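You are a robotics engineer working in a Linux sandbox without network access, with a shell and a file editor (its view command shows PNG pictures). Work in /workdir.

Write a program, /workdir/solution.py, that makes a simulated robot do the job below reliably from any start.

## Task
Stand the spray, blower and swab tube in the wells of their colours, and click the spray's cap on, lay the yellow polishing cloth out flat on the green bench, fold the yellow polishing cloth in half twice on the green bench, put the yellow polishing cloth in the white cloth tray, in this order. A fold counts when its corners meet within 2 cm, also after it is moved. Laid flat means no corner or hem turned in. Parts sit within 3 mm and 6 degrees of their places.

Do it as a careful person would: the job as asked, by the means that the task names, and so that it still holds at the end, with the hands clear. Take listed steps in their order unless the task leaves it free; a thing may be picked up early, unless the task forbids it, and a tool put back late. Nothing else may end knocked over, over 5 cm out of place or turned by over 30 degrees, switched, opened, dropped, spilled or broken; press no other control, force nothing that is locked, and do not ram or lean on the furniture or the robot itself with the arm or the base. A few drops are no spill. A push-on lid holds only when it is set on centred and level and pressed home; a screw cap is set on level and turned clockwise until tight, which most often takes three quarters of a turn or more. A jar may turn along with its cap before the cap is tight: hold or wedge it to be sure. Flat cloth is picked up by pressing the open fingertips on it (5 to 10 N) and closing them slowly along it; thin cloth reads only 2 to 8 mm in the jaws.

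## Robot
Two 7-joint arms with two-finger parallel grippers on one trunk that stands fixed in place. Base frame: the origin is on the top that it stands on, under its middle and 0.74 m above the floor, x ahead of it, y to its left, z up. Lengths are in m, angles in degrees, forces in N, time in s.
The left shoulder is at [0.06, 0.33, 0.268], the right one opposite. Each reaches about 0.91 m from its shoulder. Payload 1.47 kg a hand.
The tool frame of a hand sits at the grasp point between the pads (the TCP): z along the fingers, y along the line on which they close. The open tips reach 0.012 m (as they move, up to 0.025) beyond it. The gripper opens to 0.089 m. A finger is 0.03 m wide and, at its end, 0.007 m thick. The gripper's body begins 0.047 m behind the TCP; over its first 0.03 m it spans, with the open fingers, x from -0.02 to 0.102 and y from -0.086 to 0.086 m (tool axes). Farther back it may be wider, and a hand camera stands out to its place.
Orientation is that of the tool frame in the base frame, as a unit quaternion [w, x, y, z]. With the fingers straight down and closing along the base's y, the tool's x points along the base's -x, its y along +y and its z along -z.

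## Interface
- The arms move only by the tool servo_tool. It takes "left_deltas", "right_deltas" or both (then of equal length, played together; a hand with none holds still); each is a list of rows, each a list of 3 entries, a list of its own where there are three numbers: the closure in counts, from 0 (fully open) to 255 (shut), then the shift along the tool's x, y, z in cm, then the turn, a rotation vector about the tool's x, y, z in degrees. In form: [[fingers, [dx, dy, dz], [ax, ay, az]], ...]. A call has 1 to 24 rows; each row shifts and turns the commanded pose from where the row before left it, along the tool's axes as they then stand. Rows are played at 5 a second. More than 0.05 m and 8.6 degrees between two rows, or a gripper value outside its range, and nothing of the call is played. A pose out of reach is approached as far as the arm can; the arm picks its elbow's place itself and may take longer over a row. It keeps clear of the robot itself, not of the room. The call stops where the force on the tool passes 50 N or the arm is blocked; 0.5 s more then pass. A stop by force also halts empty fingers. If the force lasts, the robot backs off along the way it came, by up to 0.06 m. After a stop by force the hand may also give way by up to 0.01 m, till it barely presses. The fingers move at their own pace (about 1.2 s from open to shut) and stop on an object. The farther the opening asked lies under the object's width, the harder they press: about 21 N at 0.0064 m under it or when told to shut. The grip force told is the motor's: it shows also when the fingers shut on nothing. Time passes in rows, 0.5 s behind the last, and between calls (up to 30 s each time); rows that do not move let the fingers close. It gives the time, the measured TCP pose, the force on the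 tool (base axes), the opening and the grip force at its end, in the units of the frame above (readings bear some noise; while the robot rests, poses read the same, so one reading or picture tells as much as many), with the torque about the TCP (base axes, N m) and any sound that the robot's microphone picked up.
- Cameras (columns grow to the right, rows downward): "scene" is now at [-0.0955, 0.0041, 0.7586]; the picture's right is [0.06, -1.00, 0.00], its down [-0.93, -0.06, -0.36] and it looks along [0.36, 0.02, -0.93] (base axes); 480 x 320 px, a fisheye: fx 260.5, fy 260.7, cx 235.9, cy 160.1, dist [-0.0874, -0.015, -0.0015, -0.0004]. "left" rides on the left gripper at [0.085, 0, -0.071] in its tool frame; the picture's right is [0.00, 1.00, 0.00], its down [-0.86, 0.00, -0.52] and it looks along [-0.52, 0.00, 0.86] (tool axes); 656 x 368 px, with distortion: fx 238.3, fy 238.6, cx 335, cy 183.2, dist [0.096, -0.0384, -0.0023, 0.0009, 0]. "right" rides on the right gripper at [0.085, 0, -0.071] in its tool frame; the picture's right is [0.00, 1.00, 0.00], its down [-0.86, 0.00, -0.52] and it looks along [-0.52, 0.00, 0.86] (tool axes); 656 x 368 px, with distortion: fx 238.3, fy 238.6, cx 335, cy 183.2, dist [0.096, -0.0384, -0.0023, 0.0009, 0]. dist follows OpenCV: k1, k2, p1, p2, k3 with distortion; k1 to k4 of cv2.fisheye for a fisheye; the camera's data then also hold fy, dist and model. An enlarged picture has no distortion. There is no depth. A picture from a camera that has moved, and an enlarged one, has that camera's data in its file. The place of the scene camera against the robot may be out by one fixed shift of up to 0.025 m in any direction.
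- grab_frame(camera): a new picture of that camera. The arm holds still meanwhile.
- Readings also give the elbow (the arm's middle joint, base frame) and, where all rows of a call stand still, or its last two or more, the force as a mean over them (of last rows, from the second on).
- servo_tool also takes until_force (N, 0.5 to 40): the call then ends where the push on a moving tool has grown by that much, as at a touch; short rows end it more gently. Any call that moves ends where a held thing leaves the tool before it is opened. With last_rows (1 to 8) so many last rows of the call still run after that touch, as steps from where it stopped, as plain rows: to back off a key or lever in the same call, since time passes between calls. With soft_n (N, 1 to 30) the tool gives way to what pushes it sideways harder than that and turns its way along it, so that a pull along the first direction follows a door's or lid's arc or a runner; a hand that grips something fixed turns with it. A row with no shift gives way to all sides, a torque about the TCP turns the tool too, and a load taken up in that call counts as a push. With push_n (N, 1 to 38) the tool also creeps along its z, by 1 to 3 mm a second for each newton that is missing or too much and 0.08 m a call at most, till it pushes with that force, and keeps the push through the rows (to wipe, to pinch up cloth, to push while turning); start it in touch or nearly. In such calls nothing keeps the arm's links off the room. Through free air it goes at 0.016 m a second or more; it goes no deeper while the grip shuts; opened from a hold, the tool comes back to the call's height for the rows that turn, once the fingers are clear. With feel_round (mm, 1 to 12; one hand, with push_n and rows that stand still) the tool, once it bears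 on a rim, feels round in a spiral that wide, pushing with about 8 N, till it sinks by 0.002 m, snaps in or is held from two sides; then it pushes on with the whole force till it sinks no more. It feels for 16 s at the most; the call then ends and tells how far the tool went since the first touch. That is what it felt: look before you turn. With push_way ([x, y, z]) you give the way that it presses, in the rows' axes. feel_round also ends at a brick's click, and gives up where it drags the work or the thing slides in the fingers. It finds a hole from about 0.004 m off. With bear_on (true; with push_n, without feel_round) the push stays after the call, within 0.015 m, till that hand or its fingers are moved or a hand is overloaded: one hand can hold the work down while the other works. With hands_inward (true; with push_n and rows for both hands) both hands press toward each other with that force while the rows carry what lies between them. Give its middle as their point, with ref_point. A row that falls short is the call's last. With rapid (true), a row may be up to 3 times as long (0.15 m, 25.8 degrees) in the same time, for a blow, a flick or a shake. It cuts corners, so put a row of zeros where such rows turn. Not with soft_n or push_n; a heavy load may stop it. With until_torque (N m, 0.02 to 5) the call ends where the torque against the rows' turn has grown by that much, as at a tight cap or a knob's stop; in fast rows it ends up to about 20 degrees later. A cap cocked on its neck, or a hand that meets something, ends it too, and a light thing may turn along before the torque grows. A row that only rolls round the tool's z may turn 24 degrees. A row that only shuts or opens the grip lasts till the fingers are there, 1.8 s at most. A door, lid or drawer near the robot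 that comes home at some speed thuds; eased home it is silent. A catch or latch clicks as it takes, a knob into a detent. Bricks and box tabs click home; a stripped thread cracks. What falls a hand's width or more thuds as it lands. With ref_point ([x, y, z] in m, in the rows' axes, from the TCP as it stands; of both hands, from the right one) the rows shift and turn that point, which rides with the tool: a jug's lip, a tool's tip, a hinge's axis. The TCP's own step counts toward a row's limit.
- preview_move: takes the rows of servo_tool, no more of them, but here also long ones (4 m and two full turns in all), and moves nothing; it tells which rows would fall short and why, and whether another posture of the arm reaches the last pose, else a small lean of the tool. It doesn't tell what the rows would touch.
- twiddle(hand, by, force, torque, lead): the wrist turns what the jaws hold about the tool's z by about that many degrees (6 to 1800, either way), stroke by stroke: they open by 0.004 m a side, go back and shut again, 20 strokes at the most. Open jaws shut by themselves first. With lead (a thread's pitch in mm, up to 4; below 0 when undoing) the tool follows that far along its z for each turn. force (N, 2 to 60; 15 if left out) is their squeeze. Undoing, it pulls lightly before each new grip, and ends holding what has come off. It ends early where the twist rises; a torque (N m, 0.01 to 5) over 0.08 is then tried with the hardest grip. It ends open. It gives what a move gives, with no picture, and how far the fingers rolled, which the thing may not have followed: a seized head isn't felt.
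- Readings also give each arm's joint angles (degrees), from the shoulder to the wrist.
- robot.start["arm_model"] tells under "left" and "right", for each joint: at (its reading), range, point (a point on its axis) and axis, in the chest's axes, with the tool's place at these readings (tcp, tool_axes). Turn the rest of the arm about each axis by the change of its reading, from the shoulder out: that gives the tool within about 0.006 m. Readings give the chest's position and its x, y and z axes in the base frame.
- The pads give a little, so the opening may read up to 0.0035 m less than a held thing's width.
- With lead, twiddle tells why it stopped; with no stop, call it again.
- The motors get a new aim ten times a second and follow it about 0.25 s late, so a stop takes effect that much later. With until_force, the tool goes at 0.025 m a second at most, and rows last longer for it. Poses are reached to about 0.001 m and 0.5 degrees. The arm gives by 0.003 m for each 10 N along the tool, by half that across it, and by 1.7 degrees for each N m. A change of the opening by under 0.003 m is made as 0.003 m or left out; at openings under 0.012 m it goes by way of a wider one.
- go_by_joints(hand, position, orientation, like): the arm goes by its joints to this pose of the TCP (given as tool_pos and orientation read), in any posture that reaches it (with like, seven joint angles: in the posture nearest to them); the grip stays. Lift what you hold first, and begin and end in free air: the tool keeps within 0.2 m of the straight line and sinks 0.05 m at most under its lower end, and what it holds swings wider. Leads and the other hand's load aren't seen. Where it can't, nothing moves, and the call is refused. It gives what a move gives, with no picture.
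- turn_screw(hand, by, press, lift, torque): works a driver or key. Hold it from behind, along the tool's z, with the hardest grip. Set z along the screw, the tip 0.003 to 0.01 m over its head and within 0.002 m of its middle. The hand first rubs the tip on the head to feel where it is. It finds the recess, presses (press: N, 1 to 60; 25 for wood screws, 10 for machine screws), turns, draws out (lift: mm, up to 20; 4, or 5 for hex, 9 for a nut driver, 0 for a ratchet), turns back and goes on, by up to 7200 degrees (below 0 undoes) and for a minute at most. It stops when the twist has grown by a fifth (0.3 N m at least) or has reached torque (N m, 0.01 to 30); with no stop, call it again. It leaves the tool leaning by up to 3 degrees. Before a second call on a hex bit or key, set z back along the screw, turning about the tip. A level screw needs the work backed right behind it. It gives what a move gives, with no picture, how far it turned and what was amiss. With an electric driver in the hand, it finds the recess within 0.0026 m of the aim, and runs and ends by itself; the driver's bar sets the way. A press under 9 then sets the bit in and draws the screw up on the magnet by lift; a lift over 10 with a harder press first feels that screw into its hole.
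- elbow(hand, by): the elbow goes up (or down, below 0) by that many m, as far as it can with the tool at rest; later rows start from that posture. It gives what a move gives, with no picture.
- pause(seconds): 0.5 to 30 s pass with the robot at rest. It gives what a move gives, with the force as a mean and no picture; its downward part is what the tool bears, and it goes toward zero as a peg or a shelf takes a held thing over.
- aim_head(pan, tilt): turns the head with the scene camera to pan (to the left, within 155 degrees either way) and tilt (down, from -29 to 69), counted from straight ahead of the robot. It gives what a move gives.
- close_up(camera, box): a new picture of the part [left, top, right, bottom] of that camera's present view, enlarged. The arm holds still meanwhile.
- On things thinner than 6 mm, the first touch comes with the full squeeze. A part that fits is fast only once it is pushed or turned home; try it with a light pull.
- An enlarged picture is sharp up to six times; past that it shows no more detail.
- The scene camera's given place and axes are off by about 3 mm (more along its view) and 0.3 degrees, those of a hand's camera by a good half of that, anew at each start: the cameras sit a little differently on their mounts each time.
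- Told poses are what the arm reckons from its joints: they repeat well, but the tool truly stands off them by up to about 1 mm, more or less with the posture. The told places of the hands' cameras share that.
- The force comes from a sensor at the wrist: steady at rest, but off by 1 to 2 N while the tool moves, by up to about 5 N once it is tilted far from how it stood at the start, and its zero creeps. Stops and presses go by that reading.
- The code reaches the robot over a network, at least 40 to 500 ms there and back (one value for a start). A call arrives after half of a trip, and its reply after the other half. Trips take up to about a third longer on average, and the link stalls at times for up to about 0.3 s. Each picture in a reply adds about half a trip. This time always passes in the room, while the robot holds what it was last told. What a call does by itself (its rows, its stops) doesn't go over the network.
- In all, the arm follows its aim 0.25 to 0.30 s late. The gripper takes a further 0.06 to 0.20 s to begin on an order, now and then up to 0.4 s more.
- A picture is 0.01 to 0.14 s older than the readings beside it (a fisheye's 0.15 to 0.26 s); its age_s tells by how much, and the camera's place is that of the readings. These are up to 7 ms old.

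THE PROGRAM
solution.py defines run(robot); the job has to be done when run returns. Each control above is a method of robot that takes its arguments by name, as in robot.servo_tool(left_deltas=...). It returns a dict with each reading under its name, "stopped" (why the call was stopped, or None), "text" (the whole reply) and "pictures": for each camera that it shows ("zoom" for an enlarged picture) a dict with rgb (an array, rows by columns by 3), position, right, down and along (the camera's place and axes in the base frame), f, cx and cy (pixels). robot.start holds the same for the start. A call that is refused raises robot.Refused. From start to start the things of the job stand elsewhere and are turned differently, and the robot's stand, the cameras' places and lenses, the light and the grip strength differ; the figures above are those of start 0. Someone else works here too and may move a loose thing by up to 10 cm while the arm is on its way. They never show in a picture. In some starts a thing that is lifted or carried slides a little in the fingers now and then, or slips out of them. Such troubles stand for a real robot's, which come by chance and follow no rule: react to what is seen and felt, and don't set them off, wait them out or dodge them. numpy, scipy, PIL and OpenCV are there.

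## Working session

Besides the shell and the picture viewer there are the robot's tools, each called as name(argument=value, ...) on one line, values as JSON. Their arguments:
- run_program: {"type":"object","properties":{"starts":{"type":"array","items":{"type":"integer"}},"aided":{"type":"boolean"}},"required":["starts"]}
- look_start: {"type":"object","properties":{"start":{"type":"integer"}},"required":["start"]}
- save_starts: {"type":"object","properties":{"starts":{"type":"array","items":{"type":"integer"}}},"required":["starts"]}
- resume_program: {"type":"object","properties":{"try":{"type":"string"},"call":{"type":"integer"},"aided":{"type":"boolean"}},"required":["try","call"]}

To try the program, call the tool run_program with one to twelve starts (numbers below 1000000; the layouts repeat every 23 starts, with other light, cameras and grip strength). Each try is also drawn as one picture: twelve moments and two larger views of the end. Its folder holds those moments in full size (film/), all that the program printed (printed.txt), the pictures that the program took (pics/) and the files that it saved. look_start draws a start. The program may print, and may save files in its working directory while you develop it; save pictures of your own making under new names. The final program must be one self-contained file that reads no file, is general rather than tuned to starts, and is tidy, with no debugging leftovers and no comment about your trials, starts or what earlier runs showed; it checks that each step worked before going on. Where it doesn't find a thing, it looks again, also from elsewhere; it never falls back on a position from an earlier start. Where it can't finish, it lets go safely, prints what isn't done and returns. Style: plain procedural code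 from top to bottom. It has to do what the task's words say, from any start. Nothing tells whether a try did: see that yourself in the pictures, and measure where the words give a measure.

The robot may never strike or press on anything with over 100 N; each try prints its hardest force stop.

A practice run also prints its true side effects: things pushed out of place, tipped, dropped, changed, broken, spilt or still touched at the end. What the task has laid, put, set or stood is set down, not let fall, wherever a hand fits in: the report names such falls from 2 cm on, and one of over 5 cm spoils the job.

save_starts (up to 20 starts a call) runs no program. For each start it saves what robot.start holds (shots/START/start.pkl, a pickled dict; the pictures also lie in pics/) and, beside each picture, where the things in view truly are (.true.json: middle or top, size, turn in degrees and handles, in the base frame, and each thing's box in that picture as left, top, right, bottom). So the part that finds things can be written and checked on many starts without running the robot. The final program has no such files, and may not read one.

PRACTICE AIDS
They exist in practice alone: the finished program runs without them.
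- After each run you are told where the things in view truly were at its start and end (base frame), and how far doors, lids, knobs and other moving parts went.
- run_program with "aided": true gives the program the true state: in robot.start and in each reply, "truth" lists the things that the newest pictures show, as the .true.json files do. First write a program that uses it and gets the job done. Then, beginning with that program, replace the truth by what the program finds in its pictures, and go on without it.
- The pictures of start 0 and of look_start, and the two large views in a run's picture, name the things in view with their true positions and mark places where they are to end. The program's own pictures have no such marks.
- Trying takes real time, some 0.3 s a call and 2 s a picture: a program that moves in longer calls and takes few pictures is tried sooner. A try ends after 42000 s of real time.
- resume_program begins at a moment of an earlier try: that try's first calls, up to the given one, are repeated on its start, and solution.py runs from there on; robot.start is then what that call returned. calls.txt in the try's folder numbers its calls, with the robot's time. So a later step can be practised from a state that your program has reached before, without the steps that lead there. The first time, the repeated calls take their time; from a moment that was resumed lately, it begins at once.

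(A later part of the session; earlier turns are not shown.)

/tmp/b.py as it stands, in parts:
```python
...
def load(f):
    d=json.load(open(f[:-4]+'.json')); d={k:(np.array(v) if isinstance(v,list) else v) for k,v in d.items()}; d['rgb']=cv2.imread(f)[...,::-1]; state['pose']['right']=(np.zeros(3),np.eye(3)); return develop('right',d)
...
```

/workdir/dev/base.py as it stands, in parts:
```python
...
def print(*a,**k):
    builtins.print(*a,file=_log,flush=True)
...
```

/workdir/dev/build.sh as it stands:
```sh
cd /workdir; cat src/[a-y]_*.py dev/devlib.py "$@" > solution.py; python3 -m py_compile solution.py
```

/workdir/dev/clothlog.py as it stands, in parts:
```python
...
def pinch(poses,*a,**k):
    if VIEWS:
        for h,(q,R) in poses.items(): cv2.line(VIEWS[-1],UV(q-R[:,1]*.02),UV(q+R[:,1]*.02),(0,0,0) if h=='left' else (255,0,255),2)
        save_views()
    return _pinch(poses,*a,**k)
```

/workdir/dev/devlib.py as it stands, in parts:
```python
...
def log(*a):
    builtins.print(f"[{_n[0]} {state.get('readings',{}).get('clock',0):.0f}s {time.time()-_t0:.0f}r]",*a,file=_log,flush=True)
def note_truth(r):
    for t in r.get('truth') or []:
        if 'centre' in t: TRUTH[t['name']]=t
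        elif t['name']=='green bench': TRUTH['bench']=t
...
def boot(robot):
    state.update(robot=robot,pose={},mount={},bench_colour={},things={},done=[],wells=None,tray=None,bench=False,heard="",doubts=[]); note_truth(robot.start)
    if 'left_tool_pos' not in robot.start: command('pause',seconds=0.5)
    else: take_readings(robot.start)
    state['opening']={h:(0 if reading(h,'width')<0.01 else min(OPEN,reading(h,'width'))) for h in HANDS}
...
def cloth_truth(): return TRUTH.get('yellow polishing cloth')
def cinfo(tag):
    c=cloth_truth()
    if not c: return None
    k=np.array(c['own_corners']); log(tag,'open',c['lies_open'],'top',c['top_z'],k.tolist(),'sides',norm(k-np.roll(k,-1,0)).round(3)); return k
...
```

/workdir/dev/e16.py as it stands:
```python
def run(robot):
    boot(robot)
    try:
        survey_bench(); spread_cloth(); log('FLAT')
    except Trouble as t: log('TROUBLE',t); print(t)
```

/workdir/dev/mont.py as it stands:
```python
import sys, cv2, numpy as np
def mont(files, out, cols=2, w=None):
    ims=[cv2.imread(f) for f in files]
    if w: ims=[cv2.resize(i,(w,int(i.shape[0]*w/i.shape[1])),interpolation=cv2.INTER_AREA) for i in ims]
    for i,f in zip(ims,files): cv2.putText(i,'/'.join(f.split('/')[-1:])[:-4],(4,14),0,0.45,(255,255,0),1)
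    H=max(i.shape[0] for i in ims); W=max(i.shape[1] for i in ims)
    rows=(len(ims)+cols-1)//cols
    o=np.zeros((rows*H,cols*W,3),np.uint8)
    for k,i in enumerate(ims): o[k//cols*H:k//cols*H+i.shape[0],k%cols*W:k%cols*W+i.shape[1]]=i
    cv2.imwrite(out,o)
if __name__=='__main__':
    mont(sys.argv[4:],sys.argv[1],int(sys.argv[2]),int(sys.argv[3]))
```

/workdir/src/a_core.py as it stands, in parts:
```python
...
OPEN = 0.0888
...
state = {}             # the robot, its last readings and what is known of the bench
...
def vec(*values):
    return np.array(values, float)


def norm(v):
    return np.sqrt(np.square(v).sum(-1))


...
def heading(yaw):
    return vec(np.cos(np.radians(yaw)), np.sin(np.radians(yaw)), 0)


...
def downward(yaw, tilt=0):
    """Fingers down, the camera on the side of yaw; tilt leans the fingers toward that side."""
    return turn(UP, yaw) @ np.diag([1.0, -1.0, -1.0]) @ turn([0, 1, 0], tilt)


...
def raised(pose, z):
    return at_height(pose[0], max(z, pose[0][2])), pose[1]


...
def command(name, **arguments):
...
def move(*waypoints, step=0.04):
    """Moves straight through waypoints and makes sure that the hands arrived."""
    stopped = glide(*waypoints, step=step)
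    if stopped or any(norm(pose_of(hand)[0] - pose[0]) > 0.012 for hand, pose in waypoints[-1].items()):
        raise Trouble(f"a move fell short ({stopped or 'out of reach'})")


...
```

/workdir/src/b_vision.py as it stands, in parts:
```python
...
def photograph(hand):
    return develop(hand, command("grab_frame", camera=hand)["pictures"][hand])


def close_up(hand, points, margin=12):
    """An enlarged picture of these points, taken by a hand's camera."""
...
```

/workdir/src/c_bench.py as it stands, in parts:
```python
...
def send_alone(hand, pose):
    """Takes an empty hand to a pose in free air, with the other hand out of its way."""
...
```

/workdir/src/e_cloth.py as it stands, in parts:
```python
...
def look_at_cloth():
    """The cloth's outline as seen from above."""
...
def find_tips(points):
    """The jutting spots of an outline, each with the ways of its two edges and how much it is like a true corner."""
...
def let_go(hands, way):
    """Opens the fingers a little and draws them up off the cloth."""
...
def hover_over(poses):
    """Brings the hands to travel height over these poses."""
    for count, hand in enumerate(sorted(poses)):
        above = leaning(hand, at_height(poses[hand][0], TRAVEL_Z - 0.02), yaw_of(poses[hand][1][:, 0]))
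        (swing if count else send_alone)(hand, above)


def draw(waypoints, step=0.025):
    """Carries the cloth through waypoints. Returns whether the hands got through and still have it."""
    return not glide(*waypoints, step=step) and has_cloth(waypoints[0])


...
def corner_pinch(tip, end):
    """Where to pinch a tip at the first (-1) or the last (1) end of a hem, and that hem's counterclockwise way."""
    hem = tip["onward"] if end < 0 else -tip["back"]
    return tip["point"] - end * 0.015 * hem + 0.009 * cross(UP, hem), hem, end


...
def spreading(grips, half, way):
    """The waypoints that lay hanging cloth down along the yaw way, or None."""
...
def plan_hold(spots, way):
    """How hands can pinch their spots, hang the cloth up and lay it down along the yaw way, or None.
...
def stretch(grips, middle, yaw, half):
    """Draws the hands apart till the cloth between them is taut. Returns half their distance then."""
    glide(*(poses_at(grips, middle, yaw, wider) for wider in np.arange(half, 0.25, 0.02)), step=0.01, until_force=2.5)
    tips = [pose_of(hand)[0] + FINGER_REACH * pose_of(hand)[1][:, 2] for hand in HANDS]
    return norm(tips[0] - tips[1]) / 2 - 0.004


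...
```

run_program(starts=[2,7,12,19], aided=true)

```text
start 2: the program ran to its end; ended at 195 s after 98 calls; force stops 0; side effects: none; picture: runs/022_start2/film.png
truly, at the start (base frame, m): cleaner spray middle [0.204, -0.392, 0.055], turned -100.0 degrees; dust blower middle [0.295, -0.39, 0.063], turned 153.0 degrees; swab tube middle [0.532, -0.383, 0.045], turned 157.0 degrees; spray cap middle [0.069, -0.17, 0.015], turned -158.0 degrees; yellow polishing cloth middle [0.242, 0.122, 0.019], its own corners [[0.308, 0.08, 0.001], [0.344, 0.151, 0.007], [0.171, 0.181, 0.011], [0.197, 0.02, 0.001]], 20% lying open; green bench top [0.21, 0.0, 0.0], turned 90.0 degrees; white cloth tray top [0.43, -0.22, 0.004], turned 90.0 degrees; white cloth tray middle [0.43, -0.22, 0.013], turned 90.0 degrees
truly, at the end (base frame, m): cleaner spray middle [0.204, -0.392, 0.055], turned -100.0 degrees; dust blower middle [0.295, -0.39, 0.063], turned 153.0 degrees; swab tube middle [0.532, -0.383, 0.045], turned 157.0 degrees; spray cap middle [0.069, -0.17, 0.015], turned -158.0 degrees; yellow polishing cloth middle [0.448, 0.139, 0.002], its own corners [[0.583, -0.049, 0.014], [0.296, -0.039, 0.004], [0.31, 0.336, 0.001], [0.593, 0.307, 0.001]], 97% lying open; green bench top [0.21, 0.0, 0.0], turned 90.0 degrees; white cloth tray top [0.43, -0.22, 0.004], turned 90.0 degrees; white cloth tray middle [0.43, -0.22, 0.013], turned 90.0 degrees

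start 7: the program ran to its end; ended at 188 s after 78 calls; force stops 0; side effects: none; picture: runs/022_start7/film.png
truly, at the start (base frame, m): cleaner spray middle [0.221, -0.389, 0.055], turned -165.0 degrees; dust blower middle [0.318, -0.434, 0.063], turned 100.0 degrees; swab tube middle [0.41, -0.426, 0.045], turned -177.0 degrees; spray cap middle [0.473, -0.419, 0.015], turned -123.0 degrees; yellow polishing cloth middle [0.186, 0.088, 0.017], its own corners [[0.227, 0.046, 0.001], [0.296, 0.068, 0.018], [0.121, 0.181, 0.002], [0.093, -0.009, 0.001]], 26% lying open; green bench top [0.16, -0.05, 0.0], turned 90.0 degrees; white cloth tray top [0.38, -0.27, 0.004], turned 90.0 degrees; white cloth tray middle [0.38, -0.27, 0.013], turned 90.0 degrees
truly, at the end (base frame, m): cleaner spray middle [0.221, -0.389, 0.055], turned -165.0 degrees; dust blower middle [0.318, -0.434, 0.063], turned 100.0 degrees; swab tube middle [0.41, -0.426, 0.045], turned -177.0 degrees; spray cap middle [0.473, -0.419, 0.015], turned -123.0 degrees; yellow polishing cloth middle [0.395, 0.08, 0.001], its own corners [[0.258, -0.112, 0.001], [0.539, -0.097, 0.001], [0.534, 0.267, 0.01], [0.241, 0.264, 0.001]], 99% lying open; green bench top [0.16, -0.05, 0.0], turned 90.0 degrees; white cloth tray top [0.38, -0.27, 0.004], turned 90.0 degrees; white cloth tray middle [0.38, -0.27, 0.013], turned 90.0 degrees

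start 12: the program ran to its end; ended at 476 s after 202 calls; force stops 0; side effects: none; picture: runs/022_start12/film.png
truly, at the start (base frame, m): cleaner spray middle [0.241, -0.262, 0.055], turned 45.0 degrees; dust blower middle [0.027, -0.126, 0.063], turned -64.0 degrees; swab tube middle [0.388, -0.328, 0.045], turned 174.0 degrees; spray cap middle [0.553, -0.341, 0.015], turned 82.0 degrees; yellow polishing cloth middle [0.362, 0.184, 0.019], its own corners [[0.398, 0.154, 0.001], [0.467, 0.185, 0.015], [0.318, 0.245, 0.001], [0.305, 0.075, 0.001]], 22% lying open; green bench top [0.21, 0.05, 0.0], turned 90.0 degrees; white cloth tray top [0.43, -0.17, 0.004], turned 90.0 degrees; white cloth tray middle [0.43, -0.17, 0.013], turned 90.0 degrees
truly, at the end (base frame, m): cleaner spray middle [0.241, -0.262, 0.055], turned 45.0 degrees; dust blower middle [0.027, -0.126, 0.063], turned -64.0 degrees; swab tube middle [0.388, -0.328, 0.045], turned 174.0 degrees; spray cap middle [0.553, -0.341, 0.015], turned 82.0 degrees; yellow polishing cloth middle [0.454, 0.185, 0.002], its own corners [[0.307, -0.005, 0.001], [0.585, -0.001, 0.001], [0.596, 0.374, 0.001], [0.34, 0.344, 0.001]], 97% lying open; green bench top [0.21, 0.05, 0.0], turned 90.0 degrees; white cloth tray top [0.43, -0.17, 0.004], turned 90.0 degrees; white cloth tray middle [0.43, -0.17, 0.013], turned 90.0 degrees
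the cloth could not be laid out flat

start 19: the program ran to its end; ended at 222 s after 98 calls; force stops 0; side effects: none; picture: runs/022_start19/film.png
truly, at the start (base frame, m): cleaner spray middle [0.1, -0.163, 0.055], turned -161.0 degrees; dust blower middle [0.336, -0.329, 0.063], turned -29.0 degrees; swab tube middle [0.531, -0.327, 0.045], turned -180.0 degrees; spray cap middle [0.187, -0.33, 0.015], turned -66.0 degrees; yellow polishing cloth middle [0.355, 0.182, 0.015], its own corners [[0.393, 0.137, 0.001], [0.463, 0.152, 0.015], [0.268, 0.284, 0.002], [0.252, 0.098, 0.001]], 27% lying open; green bench top [0.21, 0.05, 0.0], turned 90.0 degrees; white cloth tray top [0.43, -0.17, 0.004], turned 90.0 degrees; white cloth tray middle [0.43, -0.17, 0.013], turned 90.0 degrees
truly, at the end (base frame, m): cleaner spray middle [0.1, -0.163, 0.055], turned -161.0 degrees; dust blower middle [0.336, -0.329, 0.063], turned -29.0 degrees; swab tube middle [0.531, -0.327, 0.045], turned -180.0 degrees; spray cap middle [0.187, -0.33, 0.015], turned -66.0 degrees; yellow polishing cloth middle [0.427, 0.177, 0.002], its own corners [[0.274, -0.001, 0.001], [0.555, -0.01, 0.019], [0.586, 0.356, 0.007], [0.291, 0.372, 0.001]], 99% lying open; green bench top [0.21, 0.05, 0.0], turned 90.0 degrees; white cloth tray top [0.43, -0.17, 0.004], turned 90.0 degrees; white cloth tray middle [0.43, -0.17, 0.013], turned 90.0 degrees
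```

```bash
cd /workdir; for s in 2 7; do cut -c1-230 runs/022_start$s/log.txt; done; python3 -c "
import cv2,numpy as np
cv2.imwrite('/tmp/m.png',np.vstack([cv2.imread(f'runs/022_start{s}/views.png') for s in (2,7,19)]))"
```

```text
[15 19s 24r] cloth open 0.2 top 0.067 [[0.308, 0.08, 0.001], [0.344, 0.151, 0.007], [0.171, 0.181, 0.011], [0.197, 0.02, 0.001]] sides [0.08  0.176 0.163 0.126]
[15 19s 24r] flat? [0.1917 0.1584 0.1136 0.166 ] 0.029632316021365807 0.22009769248189712
[15 19s 24r] pairs []
[19 29s 54r] pinched [0.0]
[25 39s 82r] cloth open 0.23 top 0.067 [[0.309, 0.08, 0.001], [0.344, 0.152, 0.007], [0.156, 0.15, 0.001], [0.198, 0.0, 0.001]] sides [0.08  0.188 0.156 0.137]
[25 39s 82r] flat? [0.1365 0.1719 0.2042 0.1614] 0.03978338581814126 0.23908490197850196
[25 39s 82r] pairs []
[29 48s 102r] pinched [0.0]
[35 58s 120r] cloth open 0.25 top 0.064 [[0.31, 0.081, 0.001], [0.344, 0.154, 0.008], [0.148, 0.134, 0.001], [0.201, -0.014, 0.001]] sides [0.081 0.197 0.157 0.145]
[35 58s 120r] flat? [0.1447 0.1754 0.2137 0.1769] 0.0407903733531385 0.26431241557616936
[35 58s 120r] pairs [(1.76, [0.2, -0.01], [0.34, 0.16]), (1.49, [0.34, 0.16], [0.13, 0.08]), (0.91, [0.34, 0.1], [0.13, 0.08]), (0.91, [0.13, 0.08], [0.34, 0.1])]
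[39 68s 134r] pinched [0.0023]
[41 76s 160r] stretched 0 [0.0029]
[49 94s 208r] cloth open 0.3 top 0.045 [[0.476, 0.048, 0.018], [0.447, 0.075, 0.007], [0.413, 0.152, 0.024], [0.457, 0.399, 0.001]] sides [0.041 0.086 0.252 0.352]
[49 94s 208r] flat? [0.2842 0.1005 0.3576 0.1355] 0.0279398634550498 0.3208033290163155
[49 94s 208r] pairs [(3.03, [0.47, 0.05], [0.46, 0.4]), (2.54, [0.41, 0.05], [0.46, 0.4]), (2.54, [0.46, 0.4], [0.41, 0.05]), (2.04, [0.47, 0.05], [0.42, 0.4])]
[55 106s 235r] pinched [0.0031, 0.0021]
[57 112s 265r] STOP servo_tool stopped in row 4 (left hand): touch
[57 112s 265r] stretched 0.3378416482850368 [0.0031, 0.0021]
[66 130s 324r] cloth open 0.67 top 0.033 [[0.599, -0.04, 0.011], [0.502, -0.03, 0.001], [0.309, 0.228, 0.001], [0.588, 0.326, 0.001]] sides [0.098 0.322 0.296 0.366]
[66 130s 324r] flat? [0.3378 0.1288 0.3782 0.3139] 0.01934046669996209 0.7097800103121379
[66 130s 324r] pairs [(3.36, [0.59, 0.33], [0.31, 0.23]), (2.71, [0.6, -0.04], [0.59, 0.33]), (2.65, [0.31, 0.23], [0.6, -0.04]), (2.63, [0.31, 0.23], [0.47, -0.06])]
[72 144s 350r] pinched [0.0052, 0.0]
[81 157s 385r] cloth open 0.63 top 0.036 [[0.584, -0.045, 0.005], [0.51, -0.035, 0.001], [0.318, 0.226, 0.001], [0.581, 0.32, 0.001]] sides [0.075 0.324 0.279 0.365]
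[81 157s 385r] flat? [0.3379 0.1191 0.3716 0.2996] 0.02221576966465424 0.6575076459125437
[81 157s 385r] pairs [(3.49, [0.58, -0.04], [0.58, 0.32]), (3.37, [0.58, 0.32], [0.32, 0.23]), (2.93, [0.32, 0.23], [0.58, -0.04]), (2.25, [0.32, 0.23], [0.5, -0.06])]
[87 170s 415r] pinched [0.0023, 0.0021]
[89 176s 444r] STOP servo_tool stopped in row 3 (left hand): touch
[89 176s 444r] stretched 0.33552967945314016 [0.0023, 0.0021]
[98 195s 498r] cloth open 0.97 top 0.014 [[0.583, -0.049, 0.014], [0.296, -0.039, 0.004], [0.31, 0.336, 0.001], [0.593, 0.307, 0.001]] sides [0.287 0.375 0.284 0.356]
[98 195s 499r] flat? [0.2866 0.3721 0.2871 0.3797] 0.005811072190809208 1.0043851965184782
[98 195s 499r] FLAT
[15 25s 28r] cloth open 0.26 top 0.062 [[0.227, 0.046, 0.001], [0.296, 0.068, 0.018], [0.121, 0.181, 0.002], [0.093, -0.009, 0.001]] sides [0.074 0.209 0.192 0.145]
[15 25s 28r] flat? [0.1558 0.2067 0.1785 0.1405] 0.04423690417512774 0.26670902811915936
[15 25s 28r] pairs [(0.86, [0.29, 0.07], [0.06, 0.09]), (0.86, [0.06, 0.09], [0.29, 0.07])]
[19 36s 47r] pinched [0.0023]
[21 44s 106r] stretched 0 [0.0023]
[29 65s 160r] cloth open 0.4 top 0.035 [[0.402, 0.129, 0.001], [0.329, -0.037, 0.001], [0.401, 0.195, 0.003], [0.418, 0.325, 0.013]] sides [0.181 0.243 0.131 0.197]
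[29 65s 160r] flat? [0.153  0.3727 0.1242 0.3704] 0.05125021419681144 0.43474759311384054
[29 65s 160r] pairs [(2.86, [0.38, 0.37], [0.25, 0.02]), (2.13, [0.33, -0.03], [0.38, 0.37]), (2.13, [0.38, 0.37], [0.33, -0.03]), (1.6, [0.33, -0.03], [0.42, 0.33])]
[35 81s 192r] pinched [0.0, 0.0023]
[44 98s 229r] cloth open 0.4 top 0.036 [[0.402, 0.128, 0.001], [0.338, -0.034, 0.001], [0.402, 0.195, 0.002], [0.427, 0.341, 0.006]] sides [0.174 0.238 0.148 0.215]
[44 98s 229r] flat? [0.3483 0.1606 0.3604 0.1165] 0.04566596429373311 0.42437741230359327
[44 98s 229r] pairs [(2.63, [0.38, 0.36], [0.27, 0.01]), (2.31, [0.27, 0.01], [0.43, 0.34]), (2.31, [0.43, 0.34], [0.27, 0.01]), (2.17, [0.34, -0.03], [0.43, 0.34])]
[50 116s 261r] pinched [0.0027, 0.0023]
[52 123s 296r] STOP servo_tool stopped in row 7 (right hand): touch
[52 123s 296r] stretched 0.3825162583832744 [0.0027, 0.0023]
[61 146s 361r] cloth open 0.57 top 0.027 [[0.395, -0.014, 0.001], [0.317, -0.112, 0.001], [0.46, 0.231, 0.004], [0.289, 0.329, 0.001]] sides [0.125 0.372 0.197 0.359]
[61 146s 361r] flat? [0.1543 0.2949 0.2554 0.4526] 0.04852345689910016 0.620041921158661
[61 146s 361r] pairs [(2.95, [0.32, -0.11], [0.46, 0.23]), (2.94, [0.4, -0.01], [0.46, 0.23]), (2.7, [0.4, -0.01], [0.29, 0.33]), (2.69, [0.4, -0.01], [0.24, 0.31])]
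[67 161s 393r] pinched [0.0023, 0.0019]
[69 167s 425r] STOP servo_tool stopped in row 4 (right hand): touch
[69 167s 425r] stretched 0.34480109614114707 [0.0023, 0.0019]
[78 187s 483r] cloth open 0.99 top 0.013 [[0.258, -0.112, 0.001], [0.539, -0.097, 0.001], [0.534, 0.267, 0.01], [0.241, 0.264, 0.001]] sides [0.281 0.364 0.293 0.376]
[78 187s 483r] flat? [0.3771 0.2918 0.3736 0.2958] 0.010450356906177804 1.0244279009163817
[78 187s 483r] FLAT
```

View /tmp/m.png

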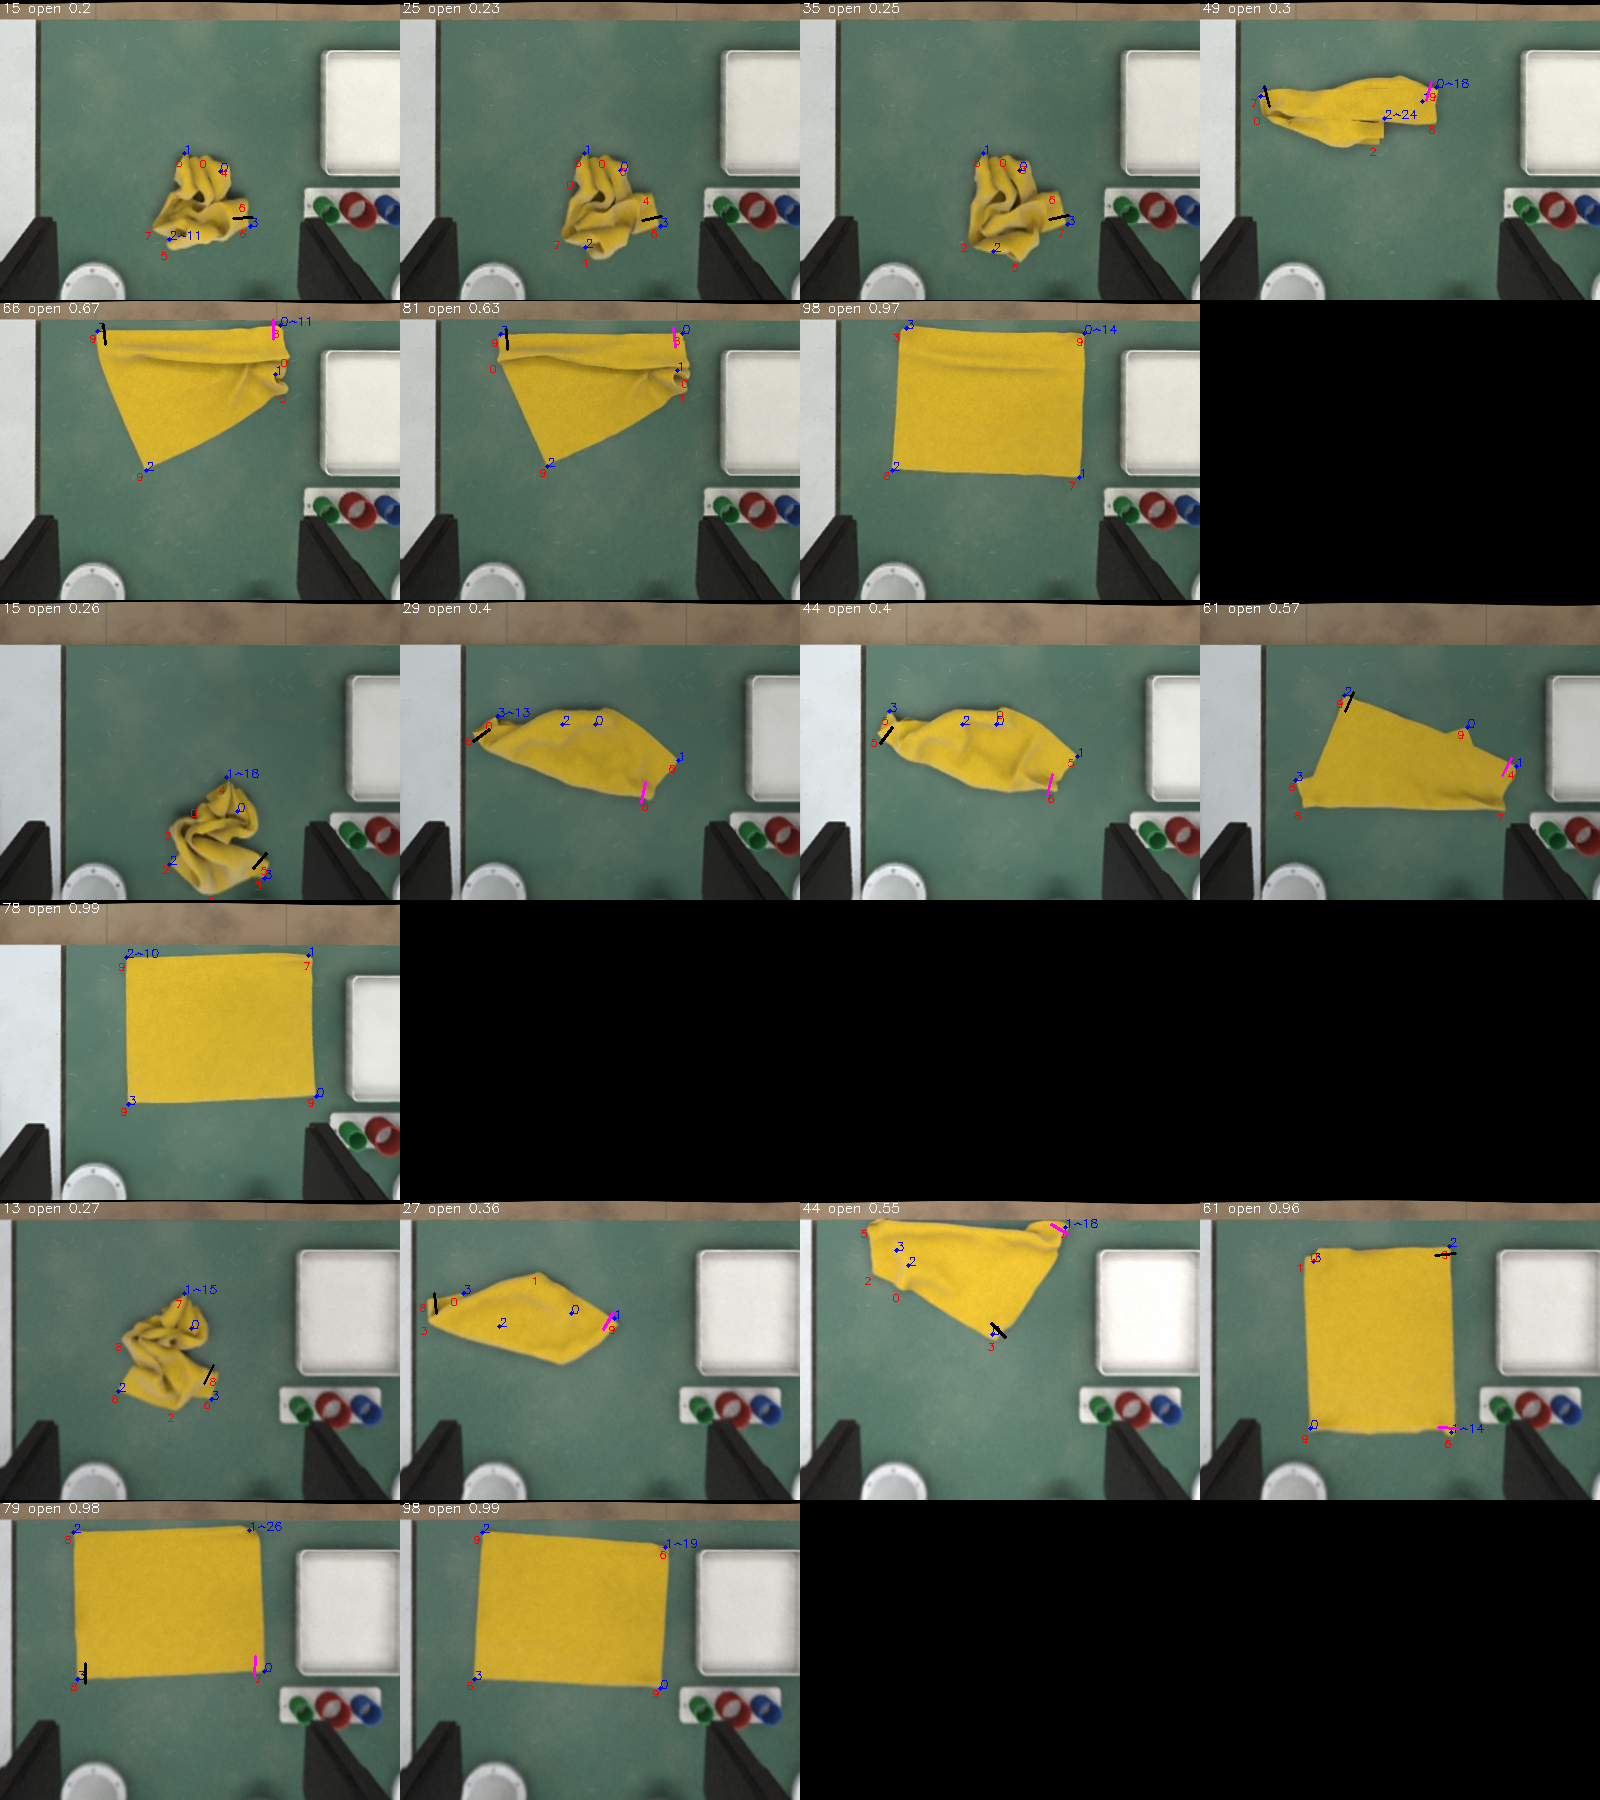

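View /workdir/runs/022_start12/views.png

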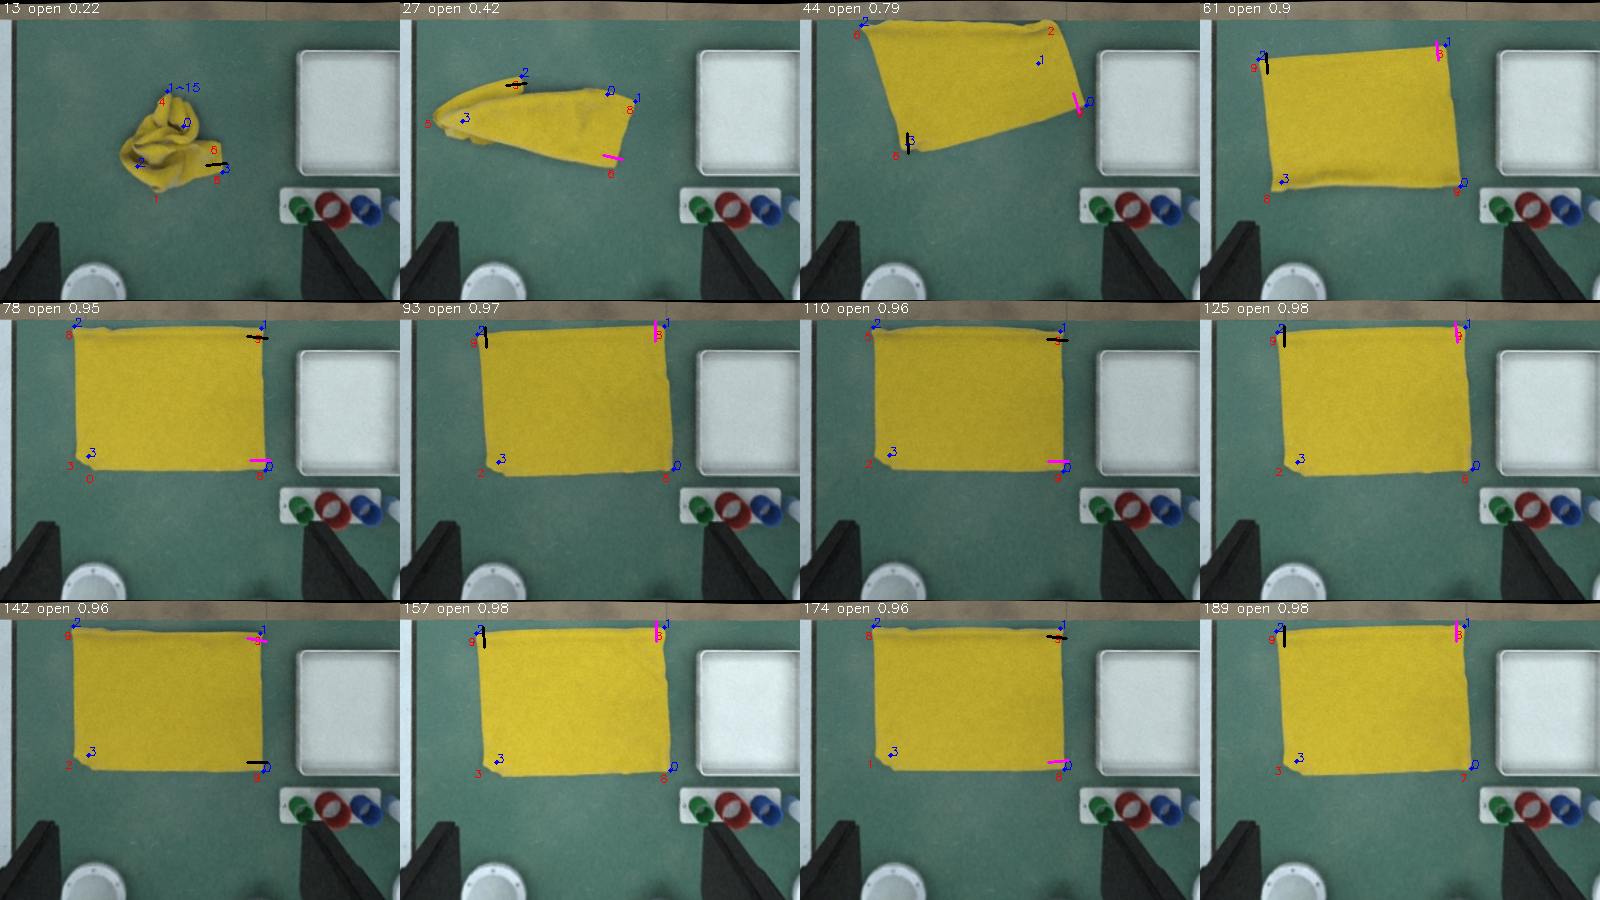

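```bash
cd /workdir; grep -v "pairs\|STOP" runs/022_start12/log.txt | cut -c1-200 | head -32;  grep -v "pairs\|STOP" runs/022_start19/log.txt | cut -c1-200 | head -32; sed -n 70,95p runs/022_start12/calls.txt
cat >> dev/clothlog.py <<'EOF'
def reboot(robot,run):
    boot(robot); o=pickle.load(open(f'/workdir/runs/{run}/out.pkl','rb'))['state']
    for k in ('mount','bench_colour','things','wells','tray','bench'): state[k]=o[k]
def snap(name,p): cv2.imwrite(name+'.png',p['rgb'][...,::-1])
EOF
```

```text
[13 18s 23r] cloth open 0.22 top 0.074 [[0.398, 0.154, 0.001], [0.467, 0.185, 0.015], [0.318, 0.245, 0.001], [0.305, 0.075, 0.001]] sides [0.077 0.161 0.17  0.122]
[13 18s 23r] flat? [0.1117 0.1747 0.1997 0.1611] 0.02464607646049552 0.23184747780288772
[17 31s 44r] pinched [0.0015]
[19 40s 99r] stretched 0 [0.0015]
[27 60s 139r] cloth open 0.42 top 0.037 [[0.462, 0.105, 0.001], [0.447, 0.05, 0.001], [0.497, 0.277, 0.001], [0.408, 0.396, 0.001]] sides [0.057 0.232 0.149 0.296]
[27 60s 140r] flat? [0.1578 0.3585 0.1162 0.375 ] 0.024213194371088653 0.44037533816167407
[33 75s 170r] pinched [0.0027, 0.0023]
[35 84s 215r] stretched 0.3786075249243603 [0.0019, 0.0023]
[44 105s 268r] cloth open 0.79 top 0.019 [[0.439, -0.052, 0.001], [0.523, 0.044, 0.002], [0.599, 0.397, 0.002], [0.361, 0.305, 0.001]] sides [0.128 0.361 0.255 0.365]
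[44 105s 268r] flat? [0.3862 0.194  0.3785 0.2845] 0.01465800118395099 0.8156703002025278
[50 120s 293r] pinched [0.0027, 0.0023]
[52 125s 317r] stretched 0.3467449496008037 [0.0027, 0.0023]
[61 149s 391r] cloth open 0.9 top 0.026 [[0.278, -0.001, 0.001], [0.558, 0.029, 0.001], [0.531, 0.403, 0.001], [0.286, 0.357, 0.001]] sides [0.282 0.375 0.249 0.358]
[61 149s 391r] flat? [0.3809 0.286  0.3747 0.2594] 0.009370169622391641 0.9585609077272575
[67 163s 416r] pinched [0.0023, 0.0023]
[69 169s 450r] stretched 0.34252925779023113 [0.0023, 0.0023]
[78 190s 501r] cloth open 0.95 top 0.014 [[0.31, -0.01, 0.001], [0.594, -0.002, 0.001], [0.597, 0.372, 0.001], [0.338, 0.344, 0.001]] sides [0.284 0.374 0.261 0.355]
[78 190s 502r] flat? [0.3812 0.2919 0.3743 0.2838] 0.018341182092050826 1.0098223374758823
[84 205s 524r] pinched [0.0023, 0.0]
[93 221s 544r] cloth open 0.97 top 0.011 [[0.312, -0.026, 0.001], [0.597, -0.008, 0.001], [0.582, 0.365, 0.001], [0.325, 0.323, 0.001]] sides [0.286 0.373 0.26  0.349]
[93 221s 544r] flat? [0.3766 0.2948 0.3726 0.2919] 0.01732704763357849 1.0187180334897779
[99 235s 564r] pinched [0.0023, 0.0023]
[101 241s 590r] stretched 0.3399193168235487 [0.0023, 0.0023]
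[110 262s 641r] cloth open 0.96 top 0.015 [[0.308, -0.007, 0.001], [0.587, -0.001, 0.002], [0.595, 0.373, 0.002], [0.34, 0.342, 0.001]] sides [0.279 0.374 0.257 0.35 ]
[110 262s 641r] flat? [0.381  0.2889 0.3756 0.2859] 0.01908219187285005 1.006958084299095
[116 276s 666r] pinched [0.0023, 0.0]
[125 291s 689r] cloth open 0.98 top 0.01 [[0.311, -0.024, 0.001], [0.595, -0.01, 0.001], [0.585, 0.366, 0.001], [0.326, 0.325, 0.001]] sides [0.284 0.376 0.262 0.349]
[125 291s 689r] flat? [0.3772 0.2932 0.3742 0.2943] 0.017696439078604218 1.0233951818894063
[131 307s 711r] pinched [0.0023, 0.0023]
[133 313s 734r] stretched 0.3444161704132397 [0.0023, 0.0023]
[142 336s 787r] cloth open 0.96 top 0.016 [[0.307, -0.006, 0.001], [0.584, -0.001, 0.001], [0.597, 0.374, 0.001], [0.339, 0.344, 0.001]] sides [0.277 0.375 0.26  0.351]
[142 336s 787r] flat? [0.3795 0.2802 0.3765 0.2811] 0.01882895192200059 0.9863112487380811
[13 16s 20r] cloth open 0.27 top 0.059 [[0.393, 0.137, 0.001], [0.463, 0.152, 0.015], [0.268, 0.284, 0.002], [0.252, 0.098, 0.001]] sides [0.073 0.236 0.187 0.146]
[13 16s 20r] flat? [0.1691 0.2147 0.1537 0.1542] 0.04019135222807654 0.2689232215065911
[17 27s 45r] pinched [0.0068]
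[19 34s 99r] stretched 0 [0.0029]
[27 51s 156r] cloth open 0.36 top 0.037 [[0.424, 0.178, 0.003], [0.413, 0.091, 0.001], [0.397, 0.322, 0.001], [0.463, 0.394, 0.001]] sides [0.088 0.232 0.098 0.22 ]
[27 51s 156r] flat? [0.1279 0.2945 0.1856 0.3622] 0.055337643113932605 0.3936857061246732
[33 65s 185r] pinched [0.0025, 0.0076]
[35 72s 217r] stretched 0.402431247022347 [0.0025, 0.0021]
[44 90s 268r] cloth open 0.55 top 0.027 [[0.382, 0.136, 0.001], [0.596, -0.011, 0.018], [0.519, 0.304, 0.001], [0.548, 0.328, 0.001]] sides [0.26  0.325 0.038 0.254]
[44 90s 268r] flat? [0.2277 0.4112 0.2052 0.2689] 0.06240489173936836 0.5732867913187555
[50 104s 291r] pinched [0.0025, 0.0025]
[52 110s 322r] stretched 0.2544480135303705 [0.0025, 0.0025]
[61 133s 404r] cloth open 0.96 top 0.016 [[0.194, 0.299, 0.001], [0.186, 0.018, 0.014], [0.556, 0.022, 0.008], [0.528, 0.294, 0.001]] sides [0.281 0.37  0.274 0.334]
[61 133s 404r] flat? [0.295  0.3716 0.2968 0.3663] 0.016827304458086723 1.0146723360478571
[67 148s 432r] pinched [0.0084, 0.0021]
[70 156s 475r] stretched 0.3460253448316429 [0.0025, 0.0021]
[79 176s 519r] cloth open 0.98 top 0.026 [[0.308, -0.009, 0.001], [0.589, 0.021, 0.026], [0.586, 0.374, 0.008], [0.292, 0.365, 0.001]] sides [0.284 0.353 0.294 0.374]
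[79 176s 519r] flat? [0.379  0.293  0.3748 0.2965] 0.015645397723275715 1.0319722923192554
[85 192s 539r] pinched [0.0015, 0.0025]
[87 198s 562r] stretched 0.34469027037766814 [0.0011, 0.0025]
[98 221s 615r] cloth open 0.99 top 0.019 [[0.274, -0.001, 0.001], [0.555, -0.01, 0.019], [0.586, 0.356, 0.007], [0.291, 0.372, 0.001]] sides [0.282 0.368 0.295 0.373]
[98 221s 615r] flat? [0.2884 0.3782 0.2985 0.3779] 0.008368931833923446 1.0314017435901681
[98 221s 615r] FLAT
70 175.1 s servo_tool
71 177.8 s servo_tool
72 179.2 s servo_tool
73 180.8 s servo_tool
74 182.8 s servo_tool
75 185.8 s go_by_joints
76 188.2 s go_by_joints
77 190.2 s servo_tool
78 190.5 s grab_frame
79 192.7 s go_by_joints
80 196.1 s go_by_joints
81 199.0 s servo_tool
82 201.2 s servo_tool
83 203.1 s servo_tool
84 205.0 s servo_tool
85 206.1 s servo_tool
86 207.3 s servo_tool
87 208.7 s servo_tool
88 210.5 s servo_tool
89 213.1 s servo_tool
90 215.7 s go_by_joints
91 218.1 s go_by_joints
92 220.9 s servo_tool
93 221.2 s grab_frame
94 224.0 s go_by_joints
95 226.3 s go_by_joints
```

```bash
cd /workdir; cat > dev/e17.py <<'EOF'
def peek(name,point,yaw,hand='left',tilt=25):
    axes=downward(yaw,tilt); cam=axes@vec(0.085,0,-0.071); along=axes@vec(-0.52,0,0.86)
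    pose=(point-0.2*along-cam,axes)
    state['opening'][hand]=OPEN
    send_alone(hand,raised(pose,0.2)); move({hand:pose}); photograph(hand)
    snap(name,close_up(hand,[point+[.03,.03,0],point-[.03,.03,0]]))
def run(robot):
    reboot(robot,'022_start12')
    try:
        pts=look_at_cloth(); k=np.array(cloth_truth()['own_corners'])
        peek('a',k[3],-30,tilt=-5)
        tips=find_tips(pts); a,b=(min(tips,key=lambda t:norm(t['point']-k[i])) for i in (1,2))
        plan=plan_hold({"right": corner_pinch(a, -1), "left": corner_pinch(b, 1)}, 0); grips=plan['grips']
        hover_over(plan['poses']); pinch(plan['poses']); draw(plan['lift']); half=stretch(grips,*plan['hung'])
        r=command('grab_frame',camera='scene'); snap('hang',r['pictures']['scene']); note_truth(r); cinfo('hang')
        g2={h:(-e,o+180) for h,(e,o) in grips.items()}
        draw(spreading(g2,half,180)); let_go(grips,heading(180))
        pts=look_at_cloth(); k=np.array(cloth_truth()['own_corners'])
        peek('b',k[3],0); peek('c',k[2],-30,tilt=-5)
    except Trouble as t: log('TROUBLE',t); print(t)
EOF
sh dev/build.sh dev/clothlog.py dev/e17.py
```

```text
(no output)
```

resume_program(try="runs/022_start12", call=78, aided=true)

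```text
start 12: the program ran to its end; ended at 249 s after 30 calls; force stops 0; side effects: none; picture: runs/023_start12/film.png
truly, at the start (base frame, m): cleaner spray middle [0.241, -0.262, 0.055], turned 45.0 degrees; dust blower middle [0.027, -0.126, 0.063], turned -64.0 degrees; swab tube middle [0.388, -0.328, 0.045], turned 174.0 degrees; spray cap middle [0.553, -0.341, 0.015], turned 82.0 degrees; yellow polishing cloth middle [0.362, 0.184, 0.019], its own corners [[0.398, 0.154, 0.001], [0.467, 0.185, 0.015], [0.318, 0.245, 0.001], [0.305, 0.075, 0.001]], 22% lying open; green bench top [0.21, 0.05, 0.0], turned 90.0 degrees; white cloth tray top [0.43, -0.17, 0.004], turned 90.0 degrees; white cloth tray middle [0.43, -0.17, 0.013], turned 90.0 degrees
truly, at the end (base frame, m): cleaner spray middle [0.241, -0.262, 0.055], turned 45.0 degrees; dust blower middle [0.027, -0.126, 0.063], turned -64.0 degrees; swab tube middle [0.388, -0.328, 0.045], turned 174.0 degrees; spray cap middle [0.553, -0.341, 0.015], turned 82.0 degrees; yellow polishing cloth middle [0.414, 0.187, 0.002], its own corners [[0.558, -0.001, 0.013], [0.286, 0.002, 0.015], [0.277, 0.376, 0.015], [0.534, 0.357, 0.02]], 96% lying open; green bench top [0.21, 0.05, 0.0], turned 90.0 degrees; white cloth tray top [0.43, -0.17, 0.004], turned 90.0 degrees; red test lead middle [0.258, 0.66, 0.003]; white cloth tray middle [0.43, -0.17, 0.013], turned 90.0 degrees
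a pose is out of easy reach
```

```bash
cd /workdir; cat runs/023_start12/log.txt | cut -c1-200; ls runs/023_start12; python3 dev/mont.py /tmp/m.png 2 650 runs/023_start12/{a,b,hang,views}.png
```

```text
[2 192s 413r] cloth open 0.95 top 0.014 [[0.31, -0.01, 0.001], [0.594, -0.002, 0.001], [0.597, 0.372, 0.001], [0.338, 0.344, 0.001]] sides [0.284 0.374 0.261 0.355]
[13 213s 439r] pinched [0.0023, 0.0023]
[15 220s 465r] STOP servo_tool stopped in row 3 (left hand): touch
[16 220s 466r] hang open 0.06 top 0.353 [[0.412, -0.007, 0.076], [0.4, -0.005, 0.34], [0.401, 0.375, 0.34], [0.41, 0.353, 0.094]] sides [0.264 0.38  0.247 0.36 ]
[25 242s 512r] cloth open 0.96 top 0.02 [[0.558, -0.001, 0.013], [0.286, 0.002, 0.015], [0.277, 0.376, 0.015], [0.534, 0.357, 0.02]] sides [0.272 0.374 0.258 0.359]
[30 249s 518r] TROUBLE a pose is out of easy reach
a.png
b.png
calls.txt
film
film.png
hang.png
log.txt
out.pkl
pics
printed.txt
solution.py
views.png
```

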